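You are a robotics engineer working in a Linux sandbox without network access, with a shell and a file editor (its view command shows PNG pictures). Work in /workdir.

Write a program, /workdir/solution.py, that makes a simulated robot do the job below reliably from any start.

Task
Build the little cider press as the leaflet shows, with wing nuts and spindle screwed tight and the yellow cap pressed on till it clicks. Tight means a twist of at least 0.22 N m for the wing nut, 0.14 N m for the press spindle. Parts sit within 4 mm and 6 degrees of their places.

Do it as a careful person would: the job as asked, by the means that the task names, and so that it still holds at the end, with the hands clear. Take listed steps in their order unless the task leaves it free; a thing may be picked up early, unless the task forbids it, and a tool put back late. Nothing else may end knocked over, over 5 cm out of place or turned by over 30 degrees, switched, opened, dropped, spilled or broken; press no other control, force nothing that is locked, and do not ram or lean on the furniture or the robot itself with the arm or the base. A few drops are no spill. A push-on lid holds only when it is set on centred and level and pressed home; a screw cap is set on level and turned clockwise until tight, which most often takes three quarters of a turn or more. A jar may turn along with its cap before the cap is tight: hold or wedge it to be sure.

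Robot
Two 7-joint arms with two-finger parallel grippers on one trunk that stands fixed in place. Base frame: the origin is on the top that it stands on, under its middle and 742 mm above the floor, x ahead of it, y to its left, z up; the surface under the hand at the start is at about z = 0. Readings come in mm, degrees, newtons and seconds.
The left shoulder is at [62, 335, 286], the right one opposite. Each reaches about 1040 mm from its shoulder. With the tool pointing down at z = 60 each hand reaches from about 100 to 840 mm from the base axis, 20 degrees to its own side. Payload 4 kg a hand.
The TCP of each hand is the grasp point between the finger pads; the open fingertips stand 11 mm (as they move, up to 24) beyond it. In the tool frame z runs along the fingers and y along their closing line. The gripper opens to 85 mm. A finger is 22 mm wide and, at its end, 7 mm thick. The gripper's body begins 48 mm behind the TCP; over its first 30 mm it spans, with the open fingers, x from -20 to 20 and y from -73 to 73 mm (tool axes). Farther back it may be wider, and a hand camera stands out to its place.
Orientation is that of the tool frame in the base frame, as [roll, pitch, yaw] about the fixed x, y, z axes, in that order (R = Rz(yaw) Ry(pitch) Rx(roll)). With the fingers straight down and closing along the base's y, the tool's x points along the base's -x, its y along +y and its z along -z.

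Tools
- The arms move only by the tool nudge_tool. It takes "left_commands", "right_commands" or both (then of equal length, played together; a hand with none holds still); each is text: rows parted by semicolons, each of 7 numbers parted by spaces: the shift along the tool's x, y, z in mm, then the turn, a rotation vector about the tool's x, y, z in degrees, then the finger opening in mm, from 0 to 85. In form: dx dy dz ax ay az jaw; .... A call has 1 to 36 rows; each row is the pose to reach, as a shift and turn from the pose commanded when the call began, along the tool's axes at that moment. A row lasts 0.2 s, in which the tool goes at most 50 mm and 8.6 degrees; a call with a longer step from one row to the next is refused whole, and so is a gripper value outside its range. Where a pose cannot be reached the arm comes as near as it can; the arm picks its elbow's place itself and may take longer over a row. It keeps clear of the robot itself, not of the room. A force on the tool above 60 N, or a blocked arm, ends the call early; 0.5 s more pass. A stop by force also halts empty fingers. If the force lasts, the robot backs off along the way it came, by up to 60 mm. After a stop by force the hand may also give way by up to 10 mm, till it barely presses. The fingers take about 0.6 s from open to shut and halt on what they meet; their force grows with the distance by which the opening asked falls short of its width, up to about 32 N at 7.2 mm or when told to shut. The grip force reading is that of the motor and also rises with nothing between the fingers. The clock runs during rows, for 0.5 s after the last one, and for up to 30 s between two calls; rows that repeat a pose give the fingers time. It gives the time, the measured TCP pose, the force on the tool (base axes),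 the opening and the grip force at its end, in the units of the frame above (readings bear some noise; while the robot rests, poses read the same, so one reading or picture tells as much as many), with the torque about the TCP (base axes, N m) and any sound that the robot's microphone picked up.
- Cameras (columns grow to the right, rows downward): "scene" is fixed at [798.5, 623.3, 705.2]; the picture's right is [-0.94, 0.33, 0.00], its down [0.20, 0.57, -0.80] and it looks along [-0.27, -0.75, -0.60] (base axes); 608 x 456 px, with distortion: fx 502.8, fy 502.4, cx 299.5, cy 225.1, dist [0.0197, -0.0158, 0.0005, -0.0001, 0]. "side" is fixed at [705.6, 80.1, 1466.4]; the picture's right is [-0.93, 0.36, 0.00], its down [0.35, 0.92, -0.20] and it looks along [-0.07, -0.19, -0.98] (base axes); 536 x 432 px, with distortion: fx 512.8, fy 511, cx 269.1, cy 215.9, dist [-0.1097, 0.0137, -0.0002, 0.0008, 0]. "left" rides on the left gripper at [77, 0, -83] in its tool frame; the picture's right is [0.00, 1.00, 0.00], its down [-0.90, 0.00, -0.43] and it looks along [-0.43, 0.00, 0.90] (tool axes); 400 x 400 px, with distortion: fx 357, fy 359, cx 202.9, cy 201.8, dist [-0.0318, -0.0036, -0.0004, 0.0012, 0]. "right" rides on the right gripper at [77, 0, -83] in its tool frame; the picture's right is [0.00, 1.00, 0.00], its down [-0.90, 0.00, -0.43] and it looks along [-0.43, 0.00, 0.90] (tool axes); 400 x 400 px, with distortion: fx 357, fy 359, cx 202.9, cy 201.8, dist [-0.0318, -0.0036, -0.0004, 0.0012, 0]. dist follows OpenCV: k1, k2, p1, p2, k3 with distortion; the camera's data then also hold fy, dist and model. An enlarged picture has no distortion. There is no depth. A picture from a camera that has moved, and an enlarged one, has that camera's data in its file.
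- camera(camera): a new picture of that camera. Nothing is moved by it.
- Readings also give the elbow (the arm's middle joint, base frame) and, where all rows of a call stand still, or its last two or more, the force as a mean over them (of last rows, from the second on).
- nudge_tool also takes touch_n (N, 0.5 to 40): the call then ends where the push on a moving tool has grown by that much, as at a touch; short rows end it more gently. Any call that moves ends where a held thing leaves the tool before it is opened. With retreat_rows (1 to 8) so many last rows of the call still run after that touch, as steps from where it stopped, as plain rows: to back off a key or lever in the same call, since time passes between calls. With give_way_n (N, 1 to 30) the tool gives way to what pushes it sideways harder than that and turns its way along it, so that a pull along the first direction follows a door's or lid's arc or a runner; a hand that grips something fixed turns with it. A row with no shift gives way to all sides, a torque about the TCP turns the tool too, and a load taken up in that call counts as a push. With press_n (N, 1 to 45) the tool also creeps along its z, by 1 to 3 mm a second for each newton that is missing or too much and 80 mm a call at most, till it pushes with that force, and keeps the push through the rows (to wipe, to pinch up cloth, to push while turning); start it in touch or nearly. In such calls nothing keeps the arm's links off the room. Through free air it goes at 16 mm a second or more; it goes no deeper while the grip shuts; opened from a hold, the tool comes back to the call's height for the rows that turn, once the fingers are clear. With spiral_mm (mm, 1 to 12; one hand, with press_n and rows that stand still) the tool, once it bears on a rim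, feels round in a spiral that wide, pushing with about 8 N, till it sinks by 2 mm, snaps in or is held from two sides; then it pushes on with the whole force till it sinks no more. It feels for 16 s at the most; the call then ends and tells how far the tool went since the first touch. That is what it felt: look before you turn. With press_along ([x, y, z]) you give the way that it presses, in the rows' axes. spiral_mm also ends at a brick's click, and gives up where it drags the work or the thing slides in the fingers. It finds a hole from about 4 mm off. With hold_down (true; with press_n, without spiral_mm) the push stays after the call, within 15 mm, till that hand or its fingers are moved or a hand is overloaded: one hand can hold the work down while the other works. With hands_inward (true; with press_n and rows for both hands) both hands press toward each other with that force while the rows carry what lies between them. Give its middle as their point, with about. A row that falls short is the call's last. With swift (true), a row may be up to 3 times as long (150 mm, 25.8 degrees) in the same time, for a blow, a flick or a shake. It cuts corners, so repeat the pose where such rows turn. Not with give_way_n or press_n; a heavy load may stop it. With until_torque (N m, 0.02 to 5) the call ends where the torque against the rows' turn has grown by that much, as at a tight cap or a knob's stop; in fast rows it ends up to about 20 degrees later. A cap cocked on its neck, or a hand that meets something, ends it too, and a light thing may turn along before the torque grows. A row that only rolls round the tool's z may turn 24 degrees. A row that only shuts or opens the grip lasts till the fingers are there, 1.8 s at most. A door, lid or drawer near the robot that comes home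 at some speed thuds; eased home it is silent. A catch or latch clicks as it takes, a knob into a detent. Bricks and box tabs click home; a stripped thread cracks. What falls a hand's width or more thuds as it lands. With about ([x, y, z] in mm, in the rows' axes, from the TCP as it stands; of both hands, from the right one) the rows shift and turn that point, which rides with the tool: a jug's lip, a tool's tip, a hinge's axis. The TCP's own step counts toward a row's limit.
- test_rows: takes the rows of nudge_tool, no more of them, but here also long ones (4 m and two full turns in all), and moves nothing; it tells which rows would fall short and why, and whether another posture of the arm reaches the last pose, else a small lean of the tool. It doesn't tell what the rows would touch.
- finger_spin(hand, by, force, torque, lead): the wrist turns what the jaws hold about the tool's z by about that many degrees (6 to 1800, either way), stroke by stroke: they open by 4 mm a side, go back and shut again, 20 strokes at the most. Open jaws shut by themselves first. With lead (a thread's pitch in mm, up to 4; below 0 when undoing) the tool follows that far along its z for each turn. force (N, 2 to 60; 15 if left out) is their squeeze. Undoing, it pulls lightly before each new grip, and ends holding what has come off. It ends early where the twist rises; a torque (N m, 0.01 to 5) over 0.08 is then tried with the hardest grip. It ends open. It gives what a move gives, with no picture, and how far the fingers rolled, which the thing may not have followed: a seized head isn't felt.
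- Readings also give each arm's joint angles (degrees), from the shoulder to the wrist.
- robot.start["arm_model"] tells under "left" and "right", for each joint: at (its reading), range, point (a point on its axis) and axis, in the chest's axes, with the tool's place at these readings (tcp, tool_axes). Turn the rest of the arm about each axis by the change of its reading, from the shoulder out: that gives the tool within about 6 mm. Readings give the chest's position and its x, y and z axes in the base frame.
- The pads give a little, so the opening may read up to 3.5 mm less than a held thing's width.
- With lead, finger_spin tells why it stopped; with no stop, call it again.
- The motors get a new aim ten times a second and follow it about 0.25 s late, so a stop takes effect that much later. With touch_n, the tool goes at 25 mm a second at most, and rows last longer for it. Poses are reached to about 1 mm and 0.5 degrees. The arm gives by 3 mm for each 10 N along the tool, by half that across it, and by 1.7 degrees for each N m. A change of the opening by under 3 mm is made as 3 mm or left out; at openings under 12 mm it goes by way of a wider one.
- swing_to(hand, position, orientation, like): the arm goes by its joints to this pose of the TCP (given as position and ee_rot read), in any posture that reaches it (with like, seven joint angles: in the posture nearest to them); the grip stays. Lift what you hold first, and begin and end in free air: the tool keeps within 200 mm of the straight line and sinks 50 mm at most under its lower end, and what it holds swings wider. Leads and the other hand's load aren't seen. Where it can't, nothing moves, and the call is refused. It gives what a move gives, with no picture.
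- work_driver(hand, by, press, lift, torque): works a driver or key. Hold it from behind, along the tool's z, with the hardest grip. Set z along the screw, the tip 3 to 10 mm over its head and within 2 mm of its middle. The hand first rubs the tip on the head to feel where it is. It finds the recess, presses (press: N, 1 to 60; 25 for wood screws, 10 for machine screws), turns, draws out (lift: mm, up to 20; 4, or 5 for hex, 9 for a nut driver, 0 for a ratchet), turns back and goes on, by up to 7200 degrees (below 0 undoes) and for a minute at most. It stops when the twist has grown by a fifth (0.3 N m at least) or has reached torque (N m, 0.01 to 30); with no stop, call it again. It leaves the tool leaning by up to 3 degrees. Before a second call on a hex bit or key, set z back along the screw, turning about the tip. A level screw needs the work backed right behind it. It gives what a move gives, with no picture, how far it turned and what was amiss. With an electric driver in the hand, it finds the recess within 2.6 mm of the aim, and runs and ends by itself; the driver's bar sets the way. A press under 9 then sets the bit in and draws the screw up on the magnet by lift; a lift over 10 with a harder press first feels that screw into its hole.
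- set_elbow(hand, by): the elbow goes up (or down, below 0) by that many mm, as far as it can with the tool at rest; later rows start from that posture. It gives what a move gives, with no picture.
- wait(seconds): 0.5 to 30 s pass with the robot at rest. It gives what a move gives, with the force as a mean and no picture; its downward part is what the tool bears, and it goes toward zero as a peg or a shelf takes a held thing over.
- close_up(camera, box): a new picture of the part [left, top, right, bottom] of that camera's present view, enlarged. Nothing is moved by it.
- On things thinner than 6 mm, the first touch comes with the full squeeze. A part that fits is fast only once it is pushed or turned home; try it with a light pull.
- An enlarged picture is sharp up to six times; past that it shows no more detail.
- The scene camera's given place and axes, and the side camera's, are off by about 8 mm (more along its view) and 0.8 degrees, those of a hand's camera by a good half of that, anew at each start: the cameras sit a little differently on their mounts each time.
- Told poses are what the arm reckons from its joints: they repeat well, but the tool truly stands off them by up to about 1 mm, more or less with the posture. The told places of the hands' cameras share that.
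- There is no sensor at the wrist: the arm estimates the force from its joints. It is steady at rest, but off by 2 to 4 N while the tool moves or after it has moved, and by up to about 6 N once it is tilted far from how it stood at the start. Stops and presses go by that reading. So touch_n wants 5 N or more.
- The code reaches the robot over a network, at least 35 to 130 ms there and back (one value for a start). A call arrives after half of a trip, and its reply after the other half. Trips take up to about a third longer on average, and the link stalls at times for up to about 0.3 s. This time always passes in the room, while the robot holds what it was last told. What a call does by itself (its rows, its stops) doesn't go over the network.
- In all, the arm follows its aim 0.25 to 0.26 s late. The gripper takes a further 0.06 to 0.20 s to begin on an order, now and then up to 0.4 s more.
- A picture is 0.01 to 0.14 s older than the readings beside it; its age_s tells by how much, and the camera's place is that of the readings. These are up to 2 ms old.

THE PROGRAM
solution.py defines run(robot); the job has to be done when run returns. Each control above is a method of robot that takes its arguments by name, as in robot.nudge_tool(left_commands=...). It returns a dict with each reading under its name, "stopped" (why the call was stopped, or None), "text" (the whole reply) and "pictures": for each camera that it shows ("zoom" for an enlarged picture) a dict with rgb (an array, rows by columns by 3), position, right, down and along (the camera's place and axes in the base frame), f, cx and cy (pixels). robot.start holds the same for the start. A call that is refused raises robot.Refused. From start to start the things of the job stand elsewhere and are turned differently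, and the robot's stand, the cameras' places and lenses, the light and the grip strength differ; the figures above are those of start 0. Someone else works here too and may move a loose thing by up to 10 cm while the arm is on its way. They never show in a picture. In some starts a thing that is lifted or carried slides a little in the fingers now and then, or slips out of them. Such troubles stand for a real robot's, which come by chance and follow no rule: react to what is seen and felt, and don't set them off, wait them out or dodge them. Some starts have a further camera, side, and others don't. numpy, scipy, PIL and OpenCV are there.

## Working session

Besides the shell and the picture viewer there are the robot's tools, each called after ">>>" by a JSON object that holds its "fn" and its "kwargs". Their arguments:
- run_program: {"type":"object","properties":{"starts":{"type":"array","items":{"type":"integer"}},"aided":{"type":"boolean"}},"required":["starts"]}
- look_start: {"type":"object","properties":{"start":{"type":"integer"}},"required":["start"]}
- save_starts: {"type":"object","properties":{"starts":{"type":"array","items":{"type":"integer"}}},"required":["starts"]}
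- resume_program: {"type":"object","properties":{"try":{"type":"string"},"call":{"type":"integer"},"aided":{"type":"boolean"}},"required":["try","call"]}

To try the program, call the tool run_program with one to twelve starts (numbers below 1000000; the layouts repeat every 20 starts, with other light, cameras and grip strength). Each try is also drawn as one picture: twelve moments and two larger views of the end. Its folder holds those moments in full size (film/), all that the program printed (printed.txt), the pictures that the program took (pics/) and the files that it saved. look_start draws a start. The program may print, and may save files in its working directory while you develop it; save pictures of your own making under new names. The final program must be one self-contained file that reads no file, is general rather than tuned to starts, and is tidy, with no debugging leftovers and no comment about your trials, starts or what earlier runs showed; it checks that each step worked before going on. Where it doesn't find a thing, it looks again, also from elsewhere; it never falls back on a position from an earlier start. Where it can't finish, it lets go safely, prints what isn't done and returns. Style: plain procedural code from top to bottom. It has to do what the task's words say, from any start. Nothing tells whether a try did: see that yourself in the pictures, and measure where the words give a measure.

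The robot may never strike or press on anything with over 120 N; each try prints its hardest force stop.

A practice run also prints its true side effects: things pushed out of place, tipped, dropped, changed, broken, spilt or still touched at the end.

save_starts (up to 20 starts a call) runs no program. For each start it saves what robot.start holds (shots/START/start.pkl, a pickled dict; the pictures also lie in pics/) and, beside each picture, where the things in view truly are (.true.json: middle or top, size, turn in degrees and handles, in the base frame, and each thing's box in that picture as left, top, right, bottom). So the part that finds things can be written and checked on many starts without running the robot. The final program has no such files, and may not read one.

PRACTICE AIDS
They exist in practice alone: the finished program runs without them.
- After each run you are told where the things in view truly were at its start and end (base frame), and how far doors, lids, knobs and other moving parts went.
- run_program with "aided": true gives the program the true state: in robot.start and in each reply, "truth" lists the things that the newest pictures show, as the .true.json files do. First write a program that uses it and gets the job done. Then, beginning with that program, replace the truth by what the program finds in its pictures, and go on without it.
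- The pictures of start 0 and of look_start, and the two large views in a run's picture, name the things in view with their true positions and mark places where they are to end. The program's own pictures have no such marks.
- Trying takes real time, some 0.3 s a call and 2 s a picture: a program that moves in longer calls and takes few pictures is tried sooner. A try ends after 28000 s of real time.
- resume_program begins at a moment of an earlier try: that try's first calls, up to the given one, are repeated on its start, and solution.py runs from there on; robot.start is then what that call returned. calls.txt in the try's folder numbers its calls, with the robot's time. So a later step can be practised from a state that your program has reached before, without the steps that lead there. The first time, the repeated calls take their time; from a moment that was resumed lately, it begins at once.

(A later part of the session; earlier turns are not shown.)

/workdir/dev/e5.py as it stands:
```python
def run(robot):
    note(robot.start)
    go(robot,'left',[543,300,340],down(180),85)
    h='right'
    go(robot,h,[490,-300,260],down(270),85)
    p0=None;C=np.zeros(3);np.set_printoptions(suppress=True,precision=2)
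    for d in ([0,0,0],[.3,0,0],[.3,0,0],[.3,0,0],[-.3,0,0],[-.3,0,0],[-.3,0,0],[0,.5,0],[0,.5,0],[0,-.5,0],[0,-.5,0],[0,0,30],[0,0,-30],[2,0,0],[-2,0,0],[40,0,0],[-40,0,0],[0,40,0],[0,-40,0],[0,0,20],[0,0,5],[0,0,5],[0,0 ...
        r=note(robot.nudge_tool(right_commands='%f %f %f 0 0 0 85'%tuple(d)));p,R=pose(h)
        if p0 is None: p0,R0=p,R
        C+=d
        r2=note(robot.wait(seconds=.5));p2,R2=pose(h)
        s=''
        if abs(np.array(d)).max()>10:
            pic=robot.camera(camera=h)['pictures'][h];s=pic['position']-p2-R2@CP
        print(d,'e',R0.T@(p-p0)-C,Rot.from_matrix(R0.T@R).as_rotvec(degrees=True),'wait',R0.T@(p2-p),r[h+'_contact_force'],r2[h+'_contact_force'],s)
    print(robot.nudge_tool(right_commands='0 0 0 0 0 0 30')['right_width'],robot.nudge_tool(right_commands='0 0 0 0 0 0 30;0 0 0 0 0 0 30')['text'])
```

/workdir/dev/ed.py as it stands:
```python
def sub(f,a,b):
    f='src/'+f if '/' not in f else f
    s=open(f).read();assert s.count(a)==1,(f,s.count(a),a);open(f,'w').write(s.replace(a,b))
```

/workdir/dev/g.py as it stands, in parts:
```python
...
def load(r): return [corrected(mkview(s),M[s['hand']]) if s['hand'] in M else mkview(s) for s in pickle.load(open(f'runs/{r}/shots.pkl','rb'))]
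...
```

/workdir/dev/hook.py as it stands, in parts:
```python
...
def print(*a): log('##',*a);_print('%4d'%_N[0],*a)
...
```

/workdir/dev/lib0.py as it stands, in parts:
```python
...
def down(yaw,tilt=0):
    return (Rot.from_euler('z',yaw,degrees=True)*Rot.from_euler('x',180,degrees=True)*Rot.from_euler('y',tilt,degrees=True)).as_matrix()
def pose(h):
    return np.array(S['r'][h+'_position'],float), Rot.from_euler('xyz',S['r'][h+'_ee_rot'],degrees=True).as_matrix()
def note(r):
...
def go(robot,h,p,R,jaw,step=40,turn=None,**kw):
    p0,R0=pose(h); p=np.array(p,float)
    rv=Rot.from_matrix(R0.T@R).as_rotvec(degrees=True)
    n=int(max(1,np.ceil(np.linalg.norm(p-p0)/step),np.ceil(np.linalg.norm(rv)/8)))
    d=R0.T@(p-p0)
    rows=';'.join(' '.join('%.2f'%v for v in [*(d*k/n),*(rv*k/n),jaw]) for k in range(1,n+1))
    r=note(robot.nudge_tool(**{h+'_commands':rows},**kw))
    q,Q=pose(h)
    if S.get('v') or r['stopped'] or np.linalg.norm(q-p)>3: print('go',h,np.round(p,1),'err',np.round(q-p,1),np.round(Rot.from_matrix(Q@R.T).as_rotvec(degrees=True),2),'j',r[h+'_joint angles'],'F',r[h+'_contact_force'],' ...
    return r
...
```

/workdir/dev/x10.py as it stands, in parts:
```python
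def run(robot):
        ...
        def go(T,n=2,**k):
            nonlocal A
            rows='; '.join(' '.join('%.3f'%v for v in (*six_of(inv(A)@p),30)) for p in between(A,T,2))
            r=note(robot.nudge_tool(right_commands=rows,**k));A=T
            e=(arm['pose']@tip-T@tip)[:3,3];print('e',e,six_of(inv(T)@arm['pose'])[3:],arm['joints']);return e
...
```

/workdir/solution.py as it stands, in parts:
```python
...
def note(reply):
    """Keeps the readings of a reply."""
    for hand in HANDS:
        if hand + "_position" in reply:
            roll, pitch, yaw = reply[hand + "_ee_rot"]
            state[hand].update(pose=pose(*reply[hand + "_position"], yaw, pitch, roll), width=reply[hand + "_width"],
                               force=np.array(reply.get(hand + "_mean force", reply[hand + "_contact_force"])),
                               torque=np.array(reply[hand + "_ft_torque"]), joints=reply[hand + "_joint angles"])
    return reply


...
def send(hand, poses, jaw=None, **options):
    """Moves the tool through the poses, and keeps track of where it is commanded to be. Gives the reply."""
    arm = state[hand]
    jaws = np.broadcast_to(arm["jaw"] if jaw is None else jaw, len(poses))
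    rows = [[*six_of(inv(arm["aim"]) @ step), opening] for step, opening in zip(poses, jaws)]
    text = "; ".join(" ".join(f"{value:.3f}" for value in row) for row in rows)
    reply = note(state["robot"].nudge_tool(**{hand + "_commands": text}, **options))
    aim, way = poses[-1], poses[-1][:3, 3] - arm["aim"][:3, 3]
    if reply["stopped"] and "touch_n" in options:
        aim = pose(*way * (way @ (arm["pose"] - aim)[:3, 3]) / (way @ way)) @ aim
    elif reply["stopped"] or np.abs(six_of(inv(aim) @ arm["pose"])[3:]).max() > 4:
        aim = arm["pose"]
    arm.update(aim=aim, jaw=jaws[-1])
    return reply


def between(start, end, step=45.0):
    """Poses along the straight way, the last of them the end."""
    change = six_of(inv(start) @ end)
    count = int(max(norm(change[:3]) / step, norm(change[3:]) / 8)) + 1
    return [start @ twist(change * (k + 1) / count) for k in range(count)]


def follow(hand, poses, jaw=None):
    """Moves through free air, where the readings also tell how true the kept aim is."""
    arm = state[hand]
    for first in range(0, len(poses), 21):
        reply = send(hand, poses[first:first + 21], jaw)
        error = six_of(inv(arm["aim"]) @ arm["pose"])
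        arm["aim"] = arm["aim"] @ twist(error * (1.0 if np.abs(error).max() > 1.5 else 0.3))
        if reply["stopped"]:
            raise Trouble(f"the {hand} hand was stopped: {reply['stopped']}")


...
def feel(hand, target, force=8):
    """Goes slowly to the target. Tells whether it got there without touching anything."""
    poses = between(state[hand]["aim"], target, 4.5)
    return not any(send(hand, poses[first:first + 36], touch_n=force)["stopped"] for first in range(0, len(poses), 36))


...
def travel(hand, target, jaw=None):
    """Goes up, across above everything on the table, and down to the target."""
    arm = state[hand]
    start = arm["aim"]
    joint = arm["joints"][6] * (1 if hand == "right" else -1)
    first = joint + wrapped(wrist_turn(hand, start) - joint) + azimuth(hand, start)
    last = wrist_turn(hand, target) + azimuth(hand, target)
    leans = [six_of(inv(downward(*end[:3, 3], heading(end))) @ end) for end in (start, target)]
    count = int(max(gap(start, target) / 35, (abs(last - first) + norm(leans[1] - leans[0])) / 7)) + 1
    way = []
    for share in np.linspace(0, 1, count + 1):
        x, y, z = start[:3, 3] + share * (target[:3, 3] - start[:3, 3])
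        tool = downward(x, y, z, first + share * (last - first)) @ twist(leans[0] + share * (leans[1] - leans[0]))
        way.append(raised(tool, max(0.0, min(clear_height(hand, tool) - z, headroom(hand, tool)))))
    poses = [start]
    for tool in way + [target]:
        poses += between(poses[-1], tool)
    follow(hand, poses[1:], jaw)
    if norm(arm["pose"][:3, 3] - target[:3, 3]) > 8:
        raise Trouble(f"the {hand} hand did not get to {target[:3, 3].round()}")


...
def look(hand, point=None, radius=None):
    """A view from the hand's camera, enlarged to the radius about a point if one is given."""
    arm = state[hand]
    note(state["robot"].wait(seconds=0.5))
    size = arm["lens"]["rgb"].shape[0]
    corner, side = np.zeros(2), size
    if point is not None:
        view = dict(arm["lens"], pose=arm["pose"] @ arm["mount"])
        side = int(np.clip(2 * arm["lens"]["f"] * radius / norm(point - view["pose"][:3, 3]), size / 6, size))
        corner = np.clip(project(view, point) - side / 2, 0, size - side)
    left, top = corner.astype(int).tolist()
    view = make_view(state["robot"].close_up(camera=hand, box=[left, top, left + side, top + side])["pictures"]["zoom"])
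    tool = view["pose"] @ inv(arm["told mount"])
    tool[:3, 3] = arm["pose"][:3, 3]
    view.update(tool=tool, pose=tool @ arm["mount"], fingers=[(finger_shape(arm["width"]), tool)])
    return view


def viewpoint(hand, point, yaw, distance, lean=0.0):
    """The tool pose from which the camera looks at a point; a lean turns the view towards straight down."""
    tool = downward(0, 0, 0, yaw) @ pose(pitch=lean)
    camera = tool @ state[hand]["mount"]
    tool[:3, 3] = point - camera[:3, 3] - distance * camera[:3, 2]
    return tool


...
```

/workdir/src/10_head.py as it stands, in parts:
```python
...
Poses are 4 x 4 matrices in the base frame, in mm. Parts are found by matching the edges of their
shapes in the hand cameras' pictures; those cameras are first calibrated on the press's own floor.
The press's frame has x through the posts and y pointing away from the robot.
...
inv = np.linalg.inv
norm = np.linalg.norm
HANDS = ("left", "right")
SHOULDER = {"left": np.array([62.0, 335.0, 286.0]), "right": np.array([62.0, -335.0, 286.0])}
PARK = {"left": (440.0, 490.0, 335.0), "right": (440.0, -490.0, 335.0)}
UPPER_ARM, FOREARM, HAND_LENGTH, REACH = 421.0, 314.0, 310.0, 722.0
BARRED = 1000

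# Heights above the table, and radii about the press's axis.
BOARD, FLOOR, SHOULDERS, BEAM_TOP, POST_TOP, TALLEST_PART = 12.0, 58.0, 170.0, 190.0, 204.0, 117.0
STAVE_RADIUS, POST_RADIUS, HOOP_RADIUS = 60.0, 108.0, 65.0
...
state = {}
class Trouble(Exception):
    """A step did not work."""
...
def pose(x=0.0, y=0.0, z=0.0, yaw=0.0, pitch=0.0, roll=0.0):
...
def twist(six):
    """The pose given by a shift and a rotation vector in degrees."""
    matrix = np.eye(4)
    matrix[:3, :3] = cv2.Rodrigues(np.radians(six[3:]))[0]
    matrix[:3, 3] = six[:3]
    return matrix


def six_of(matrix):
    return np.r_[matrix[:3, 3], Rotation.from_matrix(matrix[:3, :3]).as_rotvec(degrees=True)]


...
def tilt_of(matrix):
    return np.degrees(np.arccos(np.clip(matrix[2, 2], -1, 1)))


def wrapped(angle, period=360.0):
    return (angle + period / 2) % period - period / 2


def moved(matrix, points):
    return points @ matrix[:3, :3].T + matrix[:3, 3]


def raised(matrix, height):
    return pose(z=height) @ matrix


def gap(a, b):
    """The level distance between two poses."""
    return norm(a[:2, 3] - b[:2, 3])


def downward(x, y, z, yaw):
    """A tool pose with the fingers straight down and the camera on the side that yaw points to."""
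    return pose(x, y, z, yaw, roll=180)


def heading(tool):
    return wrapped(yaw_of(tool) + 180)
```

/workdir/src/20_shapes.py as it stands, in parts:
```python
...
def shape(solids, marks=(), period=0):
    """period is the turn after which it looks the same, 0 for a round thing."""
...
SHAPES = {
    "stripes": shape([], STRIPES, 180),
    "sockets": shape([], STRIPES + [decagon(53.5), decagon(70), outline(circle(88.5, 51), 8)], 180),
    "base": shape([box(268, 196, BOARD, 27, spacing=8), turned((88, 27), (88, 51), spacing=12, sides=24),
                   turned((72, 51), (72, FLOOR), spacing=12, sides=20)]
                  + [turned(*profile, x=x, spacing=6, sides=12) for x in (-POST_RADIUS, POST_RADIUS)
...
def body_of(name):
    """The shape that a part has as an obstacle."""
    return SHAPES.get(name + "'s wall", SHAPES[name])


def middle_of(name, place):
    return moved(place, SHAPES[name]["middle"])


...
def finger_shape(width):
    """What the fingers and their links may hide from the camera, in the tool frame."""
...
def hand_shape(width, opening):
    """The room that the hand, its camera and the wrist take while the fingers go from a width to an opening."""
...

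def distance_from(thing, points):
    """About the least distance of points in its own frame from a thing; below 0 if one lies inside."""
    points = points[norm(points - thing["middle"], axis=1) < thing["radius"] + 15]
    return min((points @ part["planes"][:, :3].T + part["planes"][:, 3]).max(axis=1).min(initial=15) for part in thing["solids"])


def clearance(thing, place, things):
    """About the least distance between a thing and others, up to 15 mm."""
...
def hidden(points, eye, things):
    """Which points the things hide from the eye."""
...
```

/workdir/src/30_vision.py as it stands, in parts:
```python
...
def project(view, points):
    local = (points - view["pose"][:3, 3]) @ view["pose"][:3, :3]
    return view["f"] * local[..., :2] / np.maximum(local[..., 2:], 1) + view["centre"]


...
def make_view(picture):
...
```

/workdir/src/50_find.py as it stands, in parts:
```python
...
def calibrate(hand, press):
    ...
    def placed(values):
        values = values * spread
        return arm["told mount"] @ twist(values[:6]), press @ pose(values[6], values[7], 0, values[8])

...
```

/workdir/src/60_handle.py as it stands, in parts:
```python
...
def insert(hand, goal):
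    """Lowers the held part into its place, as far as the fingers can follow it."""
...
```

View /workdir/runs/020_start7/film.png

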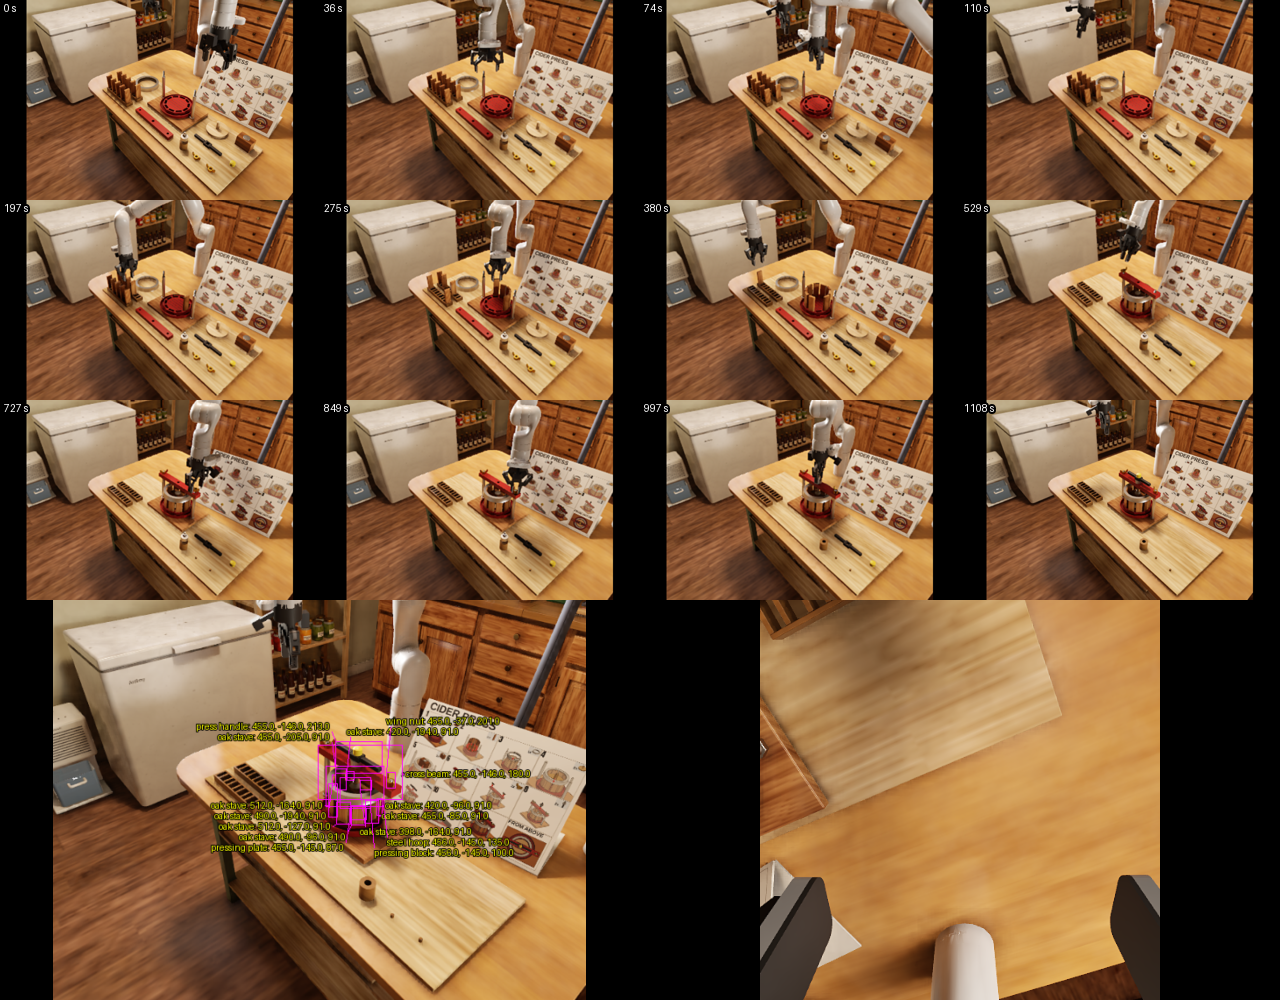

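```bash
cd /workdir; for s in 1 2 3 4 6 7; do echo "== $s"; grep -n -B2 -A3 -i "left the\|leaves\|thud\|no longer\|slipped" runs/020_start$s/log.txt | cut -c1-330 | head -30; done
```

```text
== 1
203- 646 1107.5 plan cap left [515.96 245.9   39.14   0.     0.   180.  ]
204- 651 1118.8 inspect left cap [514.3  245.13  12.     0.     0.     0.  ] d [-1.66 -0.77  0.    0.    0.    0.  ] v[83] q0.83 0.82 0.21
205: 656 1126.1   send follow left 18 {} [ 493.8  109.9  226.1  -31.5   -0.2 -179.8] e [-254.47  -37.69   39.68    0.3    -0.15  -58.61] F [-0.5  1.8 -1. ] T [-0.27 -0.05 -0.01] w 0.0 stopped in row 8 (left hand): the held thing left the tool; the commanded pose is now the measured one {'heard': 'thud'} 
206: 656 1126.1 ## Trying again: the left hand was stopped: stopped in row 8 (left hand): the held thing left the tool; the commanded pose is now the measured one.
207- 684 1162.8 spot cap [([501, 127], 180)] q [0.83, 0.32, 0.31, 0.31, 0.3, 0.3, 0.29, 0.24]
208- 684 1162.8 plan cap right [501.14 127.15  39.14  -0.     0.   180.  ]
209- 687 1170.8 inspect right cap [500.66 126.32  12.    -0.     0.     0.  ] d [-0.49 -0.83  0.    0.    0.   -0.  ] v[92] q0.84 0.84 0.10
== 2
50- 195  315.2 plan stave right [ 577.53 -432.97  128.62  -90.29    0.   -180.  ]
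51- 199  323.6 inspect right stave [ 577.36 -432.38   12.      0.09    0.      0.  ] d [-0.17  0.59  0.    0.    0.    0.38] v[43] q0.78 0.78 0.44
52: 203  328.7   send follow right 3 {} [ 577.5 -432.   184.4  -89.8   -0.1  180. ] e [-0.38 -0.14 -0.78  0.    0.1  -0.11] F [ 0.4 -0.6  1.8] T [ 0.22  0.08 -0.11] w 0.0 stopped in row 3 (right hand): the held thing left the tool; the commanded pose is now the measured one  
53: 203  328.7 ## Trying again: the right hand was stopped: stopped in row 3 (right hand): the held thing left the tool; the commanded pose is now the measured one.
54- 231  368.4 spot stave [([578, -480], 0), ([512, -452], 177), ([516, -318], 179), ([510, -432], 179), ([515, -344], 1), ([578, -432], 2), ([516, -392], 3), ([515, -365], 180)] q [0.5, 0.39, 0.38, 0.38, 0.37, 0.37, 0.37, 0.37, 0.36, 0.34, 0.33, 0.32, 0.3, 0.3]
55- 231  368.4 plan stave right [ 578.3  -479.73  128.62  -89.78    0.    180.  ]
56- 236  379.3 inspect right stave [ 577.73 -478.05   12.      0.15    0.      0.  ] d [-0.56  1.69  0.    0.    0.   -0.07] v[52] q0.84 0.84 0.34
--
300- 793 1374.3 plan cap left [465.32 295.86  39.14   0.     0.   180.  ]
301- 798 1386.7 inspect left cap [464.22 295.25  12.     0.     0.     0.  ] d [-1.1  -0.61  0.    0.    0.    0.  ] v[104] q0.73 0.73 0.21
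302: 803 1395.4   send follow left 21 {} [ 428.8   57.1  287.4  -73.3    0.3 -179.9] e [-127.51   33.15    0.87    0.05   -0.2   -40.18] F [ 2.6 -0.2 -0.1] T [0.   0.4  0.23] w 0.0 stopped in row 16 (left hand): the held thing left the tool; the commanded pose is now the measured one {'heard': 'thud'} 
303: 803 1395.4 ## Trying again: the left hand was stopped: stopped in row 16 (left hand): the held thing left the tool; the commanded pose is now the measured one.
304- 831 1430.9 spot cap [([224, 75], 180), ([370, 74], 0), ([243, 153], 180)] q [0.45, 0.43, 0.31, 0.27, 0.26, 0.22, 0.21, 0.19]
305- 831 1430.9 plan cap right [223.64  74.72  39.14  -0.     0.   180.  ]
306- 834 1438.5 inspect right cap None d None v[113] q0.20 0.23 0.17
== 3
84- 304  463.9 plan plate left [562.65 266.32  72.35  -0.     0.   180.  ]
85- 309  476.4 inspect left plate [562.53 265.36  12.    -0.     0.     0.  ] d [-0.12 -0.97  0.    0.    0.   -0.  ] v[66] q0.76 0.76 0.07
86: 313  482.0   send follow left 3 {} [ 563.1  265.6  127.8    0.1   -0.2 -179.9] e [ 0.57 -0.24 -0.45  0.1   0.2  -0.1 ] F [-0.6 -0.2 -1.3] T [-0.1  -0.14 -0.08] w 0.0 stopped in row 3 (left hand): the held thing left the tool; the commanded pose is now the measured one  
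87: 313  482.0 ## Trying again: the left hand was stopped: stopped in row 3 (left hand): the held thing left the tool; the commanded pose is now the measured one.
88- 341  520.4 spot plate [([561, 266], 180)] q [0.67, 0.42, 0.38, 0.3, 0.25, 0.25, 0.22, 0.21]
89- 341  520.4 plan plate left [561.33 266.48  72.35  -0.     0.   180.  ]
90- 346  532.0 inspect left plate [560.92 265.85  12.    -0.     0.     0.  ] d [-0.41 -0.62  0.    0.    0.   -0.  ] v[75] q0.75 0.75 0.07
--
98- 360  556.0 plan block left [646.2  370.41  69.91  45.13  -8.   180.  ]
99- 363  567.3 inspect left block [647.56 371.71  12.    45.01   0.     0.  ] d [-0.56 -0.04  0.    0.    0.   -0.11] v[78] q0.79 0.79 0.23
100: 368  575.1   send follow left 18 {} [572.8 267.5 279.9  45.   -8.1 180. ] e [251.68 -40.01 -62.09  -0.12   0.     0.11] F [ 0.6  0.4 -0.2] T [-0.12  0.06 -0.1 ] w 0.0 stopped in row 8 (left hand): the held thing left the tool; the commanded pose is now the measured one {'heard': 'thud'} 
101: 368  575.1 ## Trying again: the left hand was stopped: stopped in row 8 (left hand): the held thing left the tool; the commanded pose is now the measured one.
102- 396  614.2 spot block [([589, 297], 46)] q [0.87, 0.39, 0.38, 0.37, 0.35, 0.32, 0.27, 0.24]
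103- 396  614.2 plan block left [587.51 294.86  69.91  46.24  -8.   180.  ]
104- 401  629.9 inspect left block [588.75 296.41  12.    46.25   0.     0.  ] d [-0.46  0.17  0.    0.    0.    0.01] v[87] q0.79 0.79 0.08
== 4
== 6
25- 126  218.8 plan stave right [ 378.32 -224.72  128.62   45.55    0.    180.  ]
26- 131  230.2 inspect right stave [ 378.4  -225.25   12.    134.78    0.      0.  ] d [-0.43  0.32  0.    0.    0.   -0.78] v[31] q0.59 0.60 0.25
27: 136  238.0   send follow right 19 {} [ 391.4  -42.4  338.3   82.3    0.3 -179.8] e [-143.25  -86.56 -154.75    0.31   -0.13   34.5 ] F [-0.6 -0.4  0.5] T [ 0.15 -0.05 -0.03] w 0.0 stopped in row 10 (right hand): the held thing left the tool; the commanded pose is now the measured one {'heard': 'thud'} 
28: 136  238.0 ## Trying again: the right hand was stopped: stopped in row 10 (right hand): the held thing left the tool; the commanded pose is now the measured one.
29- 164  279.6 spot stave [([363, -144], 135), ([297, -209], 133), ([411, -192], 135), ([283, -322], 143), ([328, -271], 50), ([771, -25], 124), ([266, -240], 136), ([111, -355], 36)] q [0.48, 0.46, 0.46, 0.38, 0.37, 0.35, 0.34, 0.34, 0.29, 0.27, 0.24, 0.23, 0.23, 0.22]
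30- 164  279.6 plan stave left [ 362.62 -144.3   128.62 -135.28    0.    180.  ]
31- 168  290.2 inspect left stave [ 363.07 -144.59   12.    135.01    0.      0.  ] d [-0.52 -0.11  0.    0.    0.    0.29] v[40] q0.67 0.67 0.27
== 7
```

```bash
cd /workdir
cat > src/40_motion.py <<'E'
# ---------------------------------------------------------------- what is known

def note(reply):
    """Keeps the readings of a reply."""
    state["sounds"] += str(reply.get("heard", ""))
    for hand in HANDS:
        if hand + "_position" in reply:
            roll, pitch, yaw = reply[hand + "_ee_rot"]
            state[hand].update(pose=pose(*reply[hand + "_position"], yaw, pitch, roll), width=reply[hand + "_width"],
                               force=np.array(reply.get(hand + "_mean force", reply[hand + "_contact_force"])),
                               torque=np.array(reply[hand + "_ft_torque"]), joints=reply[hand + "_joint angles"])
    return reply


def begin(robot):
    """built and shunned are in the press's frame, which each arm reckons a little differently. found holds the loose
    parts' places, trail the point where the part in work was last, and headway how high unknown things may stand."""
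    state.clear()
    state.update(robot=robot, sounds="", built=[], shunned=[], found={}, stands=[], trail=None, headway=LEAFLET_TOP, left={}, right={})
    note(robot.start)
    for hand in HANDS:
        arm, lens = state[hand], make_view(robot.start["pictures"][hand])
        mount = inv(arm["pose"]) @ lens["pose"]
        arm.update({"aim": arm["pose"], "jaw": 85, "load": None, "lens": lens, "mount": mount, "told mount": mount})


def standing(hand):
    """The press as far as it is built."""
    return [(body_of(name), state[hand]["press"] @ place) for name, place in state["built"]]


def fixed_things(hand):
    return standing(hand) + [(SHAPES[name], state[hand]["press"] @ place) for name, place in state["shunned"]]


def loose_parts():
    return [(body_of(name), place) for name, places in state["found"].items() for place in places]


def points_of(things):
    return np.vstack([np.zeros((0, 3))] + [moved(place, thing["points"]) for thing, place in things])


def held_pose(hand):
    return state[hand]["pose"] @ inv(state[hand]["grip"])


def check_load(hand):
    arm, name = state[hand], state[hand]["load"]
    if name and arm["width"] < 2:
        arm["load"], state["trail"] = None, middle_of(name, held_pose(hand))
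        raise Trouble(f"the {name} slipped out of the fingers")


# ---------------------------------------------------------------- what the arms can do

def azimuth(hand, place):
    x, y = place[:2, 3] - SHOULDER[hand][:2]
    return np.degrees(np.arctan2(y, x))


def wrist_offset(hand, tool):
    return tool[:3, 3] - HAND_LENGTH * tool[:3, 2] - SHOULDER[hand]


def headroom(hand, tool):
    """How much higher than this pose the tool can go."""
    x, y, z = wrist_offset(hand, tool)
    return max(0.0, np.sqrt(max(0.0, REACH ** 2 - x * x - y * y)) - z)


def wrist_angles(hand, tool):
    """About how far the last three joints are from their middles at this pose, with the elbow up."""
    x, y, z = wrist_offset(hand, tool)
    stretch = norm([x, y, z])
    bend = np.arccos(np.clip((FOREARM ** 2 + stretch ** 2 - UPPER_ARM ** 2) / (2 * FOREARM * stretch), -1, 1))
    turn = pose(yaw=np.degrees(np.arctan2(y, x)), pitch=np.degrees(np.arccos(z / stretch) + bend)).T @ tool
    return np.degrees([np.arctan2(turn[1, 2], turn[0, 2]), np.arccos(np.clip(turn[2, 2], -1, 1)), np.arctan2(turn[2, 1], turn[2, 0])])


def wrist_turn(hand, tool):
    return wrist_angles(hand, tool)[2]


def strain(hand, tool):
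    """A cost that grows with the tool's lean and towards the limits of the arm, and is BARRED beyond them."""
    offset, lean = wrist_offset(hand, tool), 180 - tilt_of(tool)
    if lean > STEEPEST_LEAN or not 265 < norm(offset) < REACH or norm(offset[:2]) < 150 or offset[0] < 30:
        return BARRED
    swing, bend, turn = np.abs(wrist_angles(hand, tool))
    if swing > 120 or not 15 < bend < 110 or turn > 140:
        return BARRED
    crossing = (offset + SHOULDER[hand])[1] * (1 if hand == "right" else -1)
    return (2 * (lean > 4) + lean / 8 + max(0, norm(offset) - 660, 340 - norm(offset)) / 12
            + (max(0, turn - 70) + max(0, swing - 50)) / 25 + max(0, crossing - 150) / 40)


def nearest_hand(place):
    return min(HANDS, key=lambda hand: strain(hand, downward(*place[:2, 3], 230, azimuth(hand, place)))
               + norm(place[:2, 3] - SHOULDER[hand][:2]) / 1000)


# ---------------------------------------------------------------- moving

def send(hand, poses, jaw=None, **options):
    """Moves the tool through the poses, and keeps track of where it is commanded to be. Gives the reply."""
    arm = state[hand]
    jaw = arm["jaw"] if jaw is None else jaw
    text = "; ".join(" ".join(f"{value:.3f}" for value in [*six_of(inv(arm["aim"]) @ step), jaw]) for step in poses)
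    reply = note(state["robot"].nudge_tool(**{hand + "_commands": text}, **options))
    aim, way = poses[-1], poses[-1][:3, 3] - arm["aim"][:3, 3]
    if reply["stopped"] and "touch_n" in options:
        aim = pose(*way * (way @ (arm["pose"] - aim)[:3, 3]) / (way @ way)) @ aim
    elif reply["stopped"] or np.abs(six_of(inv(aim) @ arm["pose"])[3:]).max() > 4:
        aim = arm["pose"]
    arm.update(aim=aim, jaw=jaw)
    check_load(hand)
    return reply


def between(start, end, step=45.0):
    """Poses along the straight way, the last of them the end."""
    change = six_of(inv(start) @ end)
    count = int(max(norm(change[:3]) / step, norm(change[3:]) / 8)) + 1
    return [start @ twist(change * (k + 1) / count) for k in range(count)]


def follow(hand, poses, jaw=None):
    """Moves through free air, where the readings also tell how true the kept aim is."""
    arm = state[hand]
    while poses:
        poses = between(arm["aim"], poses[0]) + poses[1:]
        reply = send(hand, poses[:21], jaw)
        error, poses = six_of(inv(arm["aim"]) @ arm["pose"]), poses[21:]
        arm["aim"] = arm["aim"] @ twist(error * (1.0 if np.abs(error).max() > 1.5 else 0.3))
        if reply["stopped"]:
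            raise Trouble(f"the {hand} hand was {reply['stopped']}")


def glide(hand, target, jaw=None, step=45.0):
    follow(hand, between(state[hand]["aim"], target, step), jaw)


def lift(hand, height):
    glide(hand, raised(state[hand]["aim"], np.clip(height, 0, headroom(hand, state[hand]["aim"]))), step=25)


def feel(hand, target, force=8):
    """Goes slowly to the target. Tells whether it got there without touching anything."""
    poses = between(state[hand]["aim"], target, 4.5)
    return not any(send(hand, poses[first:first + 36], touch_n=force)["stopped"] for first in range(0, len(poses), 36))


def set_jaw(hand, jaw):
    send(hand, [state[hand]["aim"]] * 2, jaw)


def clear_heights(hand, way):
    """For each tool pose of a way, the height at which the hand and its load pass over what may be under them."""
    arm, body = state[hand], hand_shape(12, 85)["points"][::3]
    if arm["load"]:
        body = np.r_[body, moved(inv(arm["grip"]), SHAPES[arm["load"]]["points"][::2])]
    tops = points_of(fixed_things(hand) + loose_parts())
    tops, heights = tops[tops[:, 2] > state["headway"]], []
    for tool in way:
        points = moved(tool, body)
        under = np.where(cdist(points[:, :2], tops[:, :2]) < 32, tops[:, 2], 0).max(axis=1, initial=state["headway"])
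        heights.append(tool[2, 3] + max(0.0, np.max(under + 18 - points[:, 2])))
    return np.minimum(np.maximum.accumulate(heights), np.maximum.accumulate(heights[::-1])[::-1])


def travel(hand, target, jaw=None):
    """Goes up, across above everything on the way, and down to the target."""
    arm = state[hand]
    start, joint = arm["aim"], arm["joints"][6] * (1 if hand == "right" else -1)
    swing = wrist_turn(hand, target) - joint - wrapped(wrist_turn(hand, start) - joint) + azimuth(hand, target) - azimuth(hand, start)
    swing += wrapped(heading(target) - heading(start) - swing)
    first, last = (six_of(inv(downward(*end[:3, 3], heading(end))) @ end) for end in (start, target))
    shares = np.linspace(0, 1, int(max(gap(start, target) / 30, (abs(swing) + norm(last - first)) / 7)) + 2)
    way = [downward(*(start + share * (target - start))[:3, 3], heading(start) + share * swing) @ twist(first + share * (last - first))
           for share in shares]
    poses = [start]
    for tool, height in zip(way, clear_heights(hand, way)):
        poses += between(poses[-1], raised(tool, min(height - tool[2, 3], headroom(hand, tool))))
    follow(hand, poses[1:] + between(poses[-1], target), jaw)
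    if np.abs(six_of(inv(target) @ arm["pose"])).max() > 4:
        glide(hand, target)
    if np.abs(six_of(inv(target) @ arm["pose"])).max() > 6:
        raise Trouble(f"the {hand} hand did not get to {target[:3, 3].round()}")


def is_parked(hand):
    return norm(state[hand]["pose"][:3, 3] - PARK[hand]) < 10


def park(hand):
    if not is_parked(hand):
        travel(hand, downward(*PARK[hand], azimuth(hand, pose(*PARK[hand]))), 85)


def use(hand):
    """Gets the other hand out of the way, and unwinds this one's arm if it nears the ends of its joints."""
    arm = state[hand]
    park(HANDS[1 - HANDS.index(hand)])
    if max(abs(arm["joints"][k]) for k in (0, 2, 4)) > 115 and not arm["load"]:
        park(hand)
        tool = raised(arm["aim"], 30)
        plain = [azimuth(hand, tool) * (1 if hand == "left" else -1), 15, 0, 75, 0, 90, 0]
        note(state["robot"].swing_to(hand=hand, position=tool[:3, 3].tolist(), orientation=[180, 0, heading(tool)], like=plain))
        arm["aim"] = arm["pose"]
    return hand


# ---------------------------------------------------------------- looking

def look(hand, point=None, radius=None):
    """A view from the hand's camera, enlarged to the radius about a point if one is given."""
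    arm = state[hand]
    note(state["robot"].wait(seconds=0.5))
    size = arm["lens"]["rgb"].shape[0]
    corner, side = np.zeros(2), size
    if point is not None:
        view = dict(arm["lens"], pose=arm["pose"] @ arm["mount"])
        side = int(np.clip(2 * arm["lens"]["f"] * radius / norm(point - view["pose"][:3, 3]), size / 6, size))
        corner = np.clip(project(view, point) - side / 2, 0, size - side)
    left, top = corner.astype(int).tolist()
    view = make_view(state["robot"].close_up(camera=hand, box=[left, top, left + side, top + side])["pictures"]["zoom"])
    tool = view["pose"] @ inv(arm["told mount"])
    tool[:3, 3] = arm["pose"][:3, 3]
    view.update(tool=tool, pose=tool @ arm["mount"], fingers=[(finger_shape(arm["width"]), tool)])
    return view


def viewpoint(hand, point, yaw, distance, lean=0.0):
    """The tool pose from which the camera looks at a point; a lean turns the view towards straight down."""
    tool = downward(0, 0, 0, yaw) @ pose(pitch=lean)
    camera = tool @ state[hand]["mount"]
    tool[:3, 3] = point - camera[:3, 3] - distance * camera[:3, 2]
    return tool


def look_around(hand, point, radius, count, lean=0):
    """Up to count views of what lies within the radius of a point, from sides as far apart as the arm can manage."""
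    tools, views, things = [], [], fixed_things(hand)
    for turn in (-115, -80, -40, 0, 40, 80, 115):
        options = (viewpoint(hand, point, azimuth(hand, pose(*point)) + turn, max(2 * radius, 230) + farther, lean + more)
                   for farther in (0, 70, 140) for more in (0, 12, -12, 24))
        options = [tool for tool in options if strain(hand, tool) < BARRED and lowest_of_hand(tool) > state["headway"]
                   and clearance(hand_shape(12, 85), tool, things) > 12]
        if options:
            tools.append(min(options, key=lambda tool: hidden(point[None], (tool @ state[hand]["mount"])[:3, 3], standing(hand))[0]))
    tools.sort(key=lambda tool: wrist_turn(hand, tool) * np.sign(-wrist_turn(hand, state[hand]["aim"]) or 1))
    for k in np.unique(np.linspace(0, len(tools) - 1, count).round().astype(int)) if tools else ():
        travel(hand, tools[k], 85)
        views.append(look(hand, point, radius))
    return views
E
python3 - <<'E'
import sys;sys.path.insert(0,'dev')
from ed import sub
sub('10_head.py','''UPPER_ARM, FOREARM, HAND_LENGTH, REACH = 421.0, 314.0, 310.0, 722.0
''','''UPPER_ARM, FOREARM, HAND_LENGTH, REACH, STEEPEST_LEAN = 421.0, 314.0, 310.0, 722.0, 57.0
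''')
sub('10_head.py','''BOARD, FLOOR, SHOULDERS, BEAM_TOP, POST_TOP, TALLEST_PART = 12.0, 58.0, 170.0, 190.0, 204.0, 117.0''','''BOARD, FLOOR, SHOULDERS, BEAM_TOP, POST_TOP, LEAFLET_TOP = 12.0, 58.0, 170.0, 190.0, 204.0, 285.0''')
sub('20_shapes.py','''def distance_from(''','''def lowest_of_hand(tool, width=12):
    return moved(tool, hand_shape(width, 85)["points"])[:, 2].min()


def distance_from(''')
E
grep -n "joint\|\[.*, .*, .*, .*, .*, .*, .*\]$" runs/020_start6/log.txt | cut -c1-260 | head; cat runs/020_start6/calls.txt | head -3 | cut -c1-300; python3 - <<'E'
import pickle,glob
for s in (0,1,2,3,4,5,6):
    d=pickle.load(open(f'/workdir/shots/{s}/start.pkl','rb'))
    print(s,d['left_position'],d['left_joint angles'],d['right_position'],d['right_joint angles'])
E
```

```text
3:  92  139.7 spot stave [([330, -177], 136), ([233, -275], 135), ([378, -225], 136), ([363, -145], 135), ([282, -322], 138), ([411, -192], 134), ([297, -209], 133), ([771, -26], 123)] q [0.56, 0.54, 0.53, 0.52, 0.47, 0.45, 0.41, 0.38, 0.33, 0.33, 0.33, 0.32, 
5:  92  139.7 spot plate [([562, 266], 180)] q [0.7, 0.42, 0.34, 0.34, 0.33, 0.28, 0.27, 0.27]
6:  92  139.7 spot block [([647, 372], 45)] q [0.9, 0.36, 0.26, 0.19, 0.18, 0.18, 0.17, 0.09]
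7:  92  139.7 spot beam [([545, -42], 45)] q [1.04, 0.54, 0.51, 0.32, 0.31, 0.28, 0.27, 0.21]
8:  92  139.7 spot nut [([785, 213], 44), ([732, 160], 61), ([81, 8], 69)] q [0.47, 0.37, 0.33, 0.23, 0.16, 0.16, 0.15, 0.14]
9:  92  139.7 spot spindle [([679, 107], 43)] q [0.41, 0.14, 0.12, 0.09, 0.07, 0.06, 0.05, -0.09]
10:  92  139.7 spot handle [([658, 213], 45)] q [0.74, 0.37, 0.31, 0.26, 0.25, 0.25, 0.22, 0.21]
11:  92  139.7 spot cap [([750, 305], 180), ([788, 216], 180)] q [0.9, 0.59, 0.48, 0.45, 0.4, 0.4, 0.38, 0.25]
29: 164  279.6 spot stave [([363, -144], 135), ([297, -209], 133), ([411, -192], 135), ([283, -322], 143), ([328, -271], 50), ([771, -25], 124), ([266, -240], 136), ([111, -355], 36)] q [0.48, 0.46, 0.46, 0.38, 0.37, 0.35, 0.34, 0.34, 0.29, 0.27, 0.24, 0.23, 0
56: 243  394.4 spot stave [([266, -242], 138), ([313, -290], 135), ([339, -177], 44)] q [0.5, 0.48, 0.34, 0.32, 0.31, 0.27, 0.23, 0.23, 0.21, 0.2, 0.2, 0.19, 0.18, 0.17]
1 0.8 s nudge_tool
2 5.6 s nudge_tool
3 8.5 s nudge_tool
0 [543.4, 9.9, 287.6] [26.4, 40.3, -16.5, 53.1, 10.5, 87.8, 140.5] [492.7, -348.9, 268.6] [39.8, 28.2, 65.2, 92.2, -26.3, 76.5, -150.9]
1 [453.4, 78.5, 342.1] [20.6, 22.7, -18.7, 72.8, 7.1, 85.6, 141.4] [498.3, -335.8, 244.1] [-36.2, 31.1, -55.4, 91.2, 26.5, 71.9, 156.2]
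2 [540.3, 60.2, 310.4] [18.6, 36.1, -22.7, 57.6, 13.1, 88.5, 142.4] [451.6, -301.5, 270.2] [-45.9, 41.4, -88.4, 96.0, 41.5, 84.5, 133.0]
3 [425.0, 177.2, 293.9] [-17.8, 21.5, -56.3, 92.8, 18.4, 75.6, 138.6] [476.8, -262.8, 338.9] [-27.3, 23.4, -55.1, 81.5, 19.1, 84.8, 152.8]
4 [487.3, 241.3, 299.4] [4.0, 18.8, -10.6, 85.6, 3.5, 76.0, 165.0] [498.6, -335.7, 243.4] [-42.0, 38.5, -70.5, 91.1, 36.8, 77.2, 146.8]
5 [424.5, 177.0, 284.9] [-15.6, 20.8, -52.8, 94.1, 17.2, 73.6, 139.8] [430.8, -160.1, 356.9] [-4.8, 17.1, -40.4, 81.3, 10.9, 85.6, 144.8]
6 [429.6, 164.7, 370.2] [-4.3, 16.2, -39.0, 79.6, 10.1, 87.8, 146.1] [427.4, -170.0, 308.5] [-10.7, 18.7, -46.5, 90.0, 13.8, 77.2, 142.7]
```

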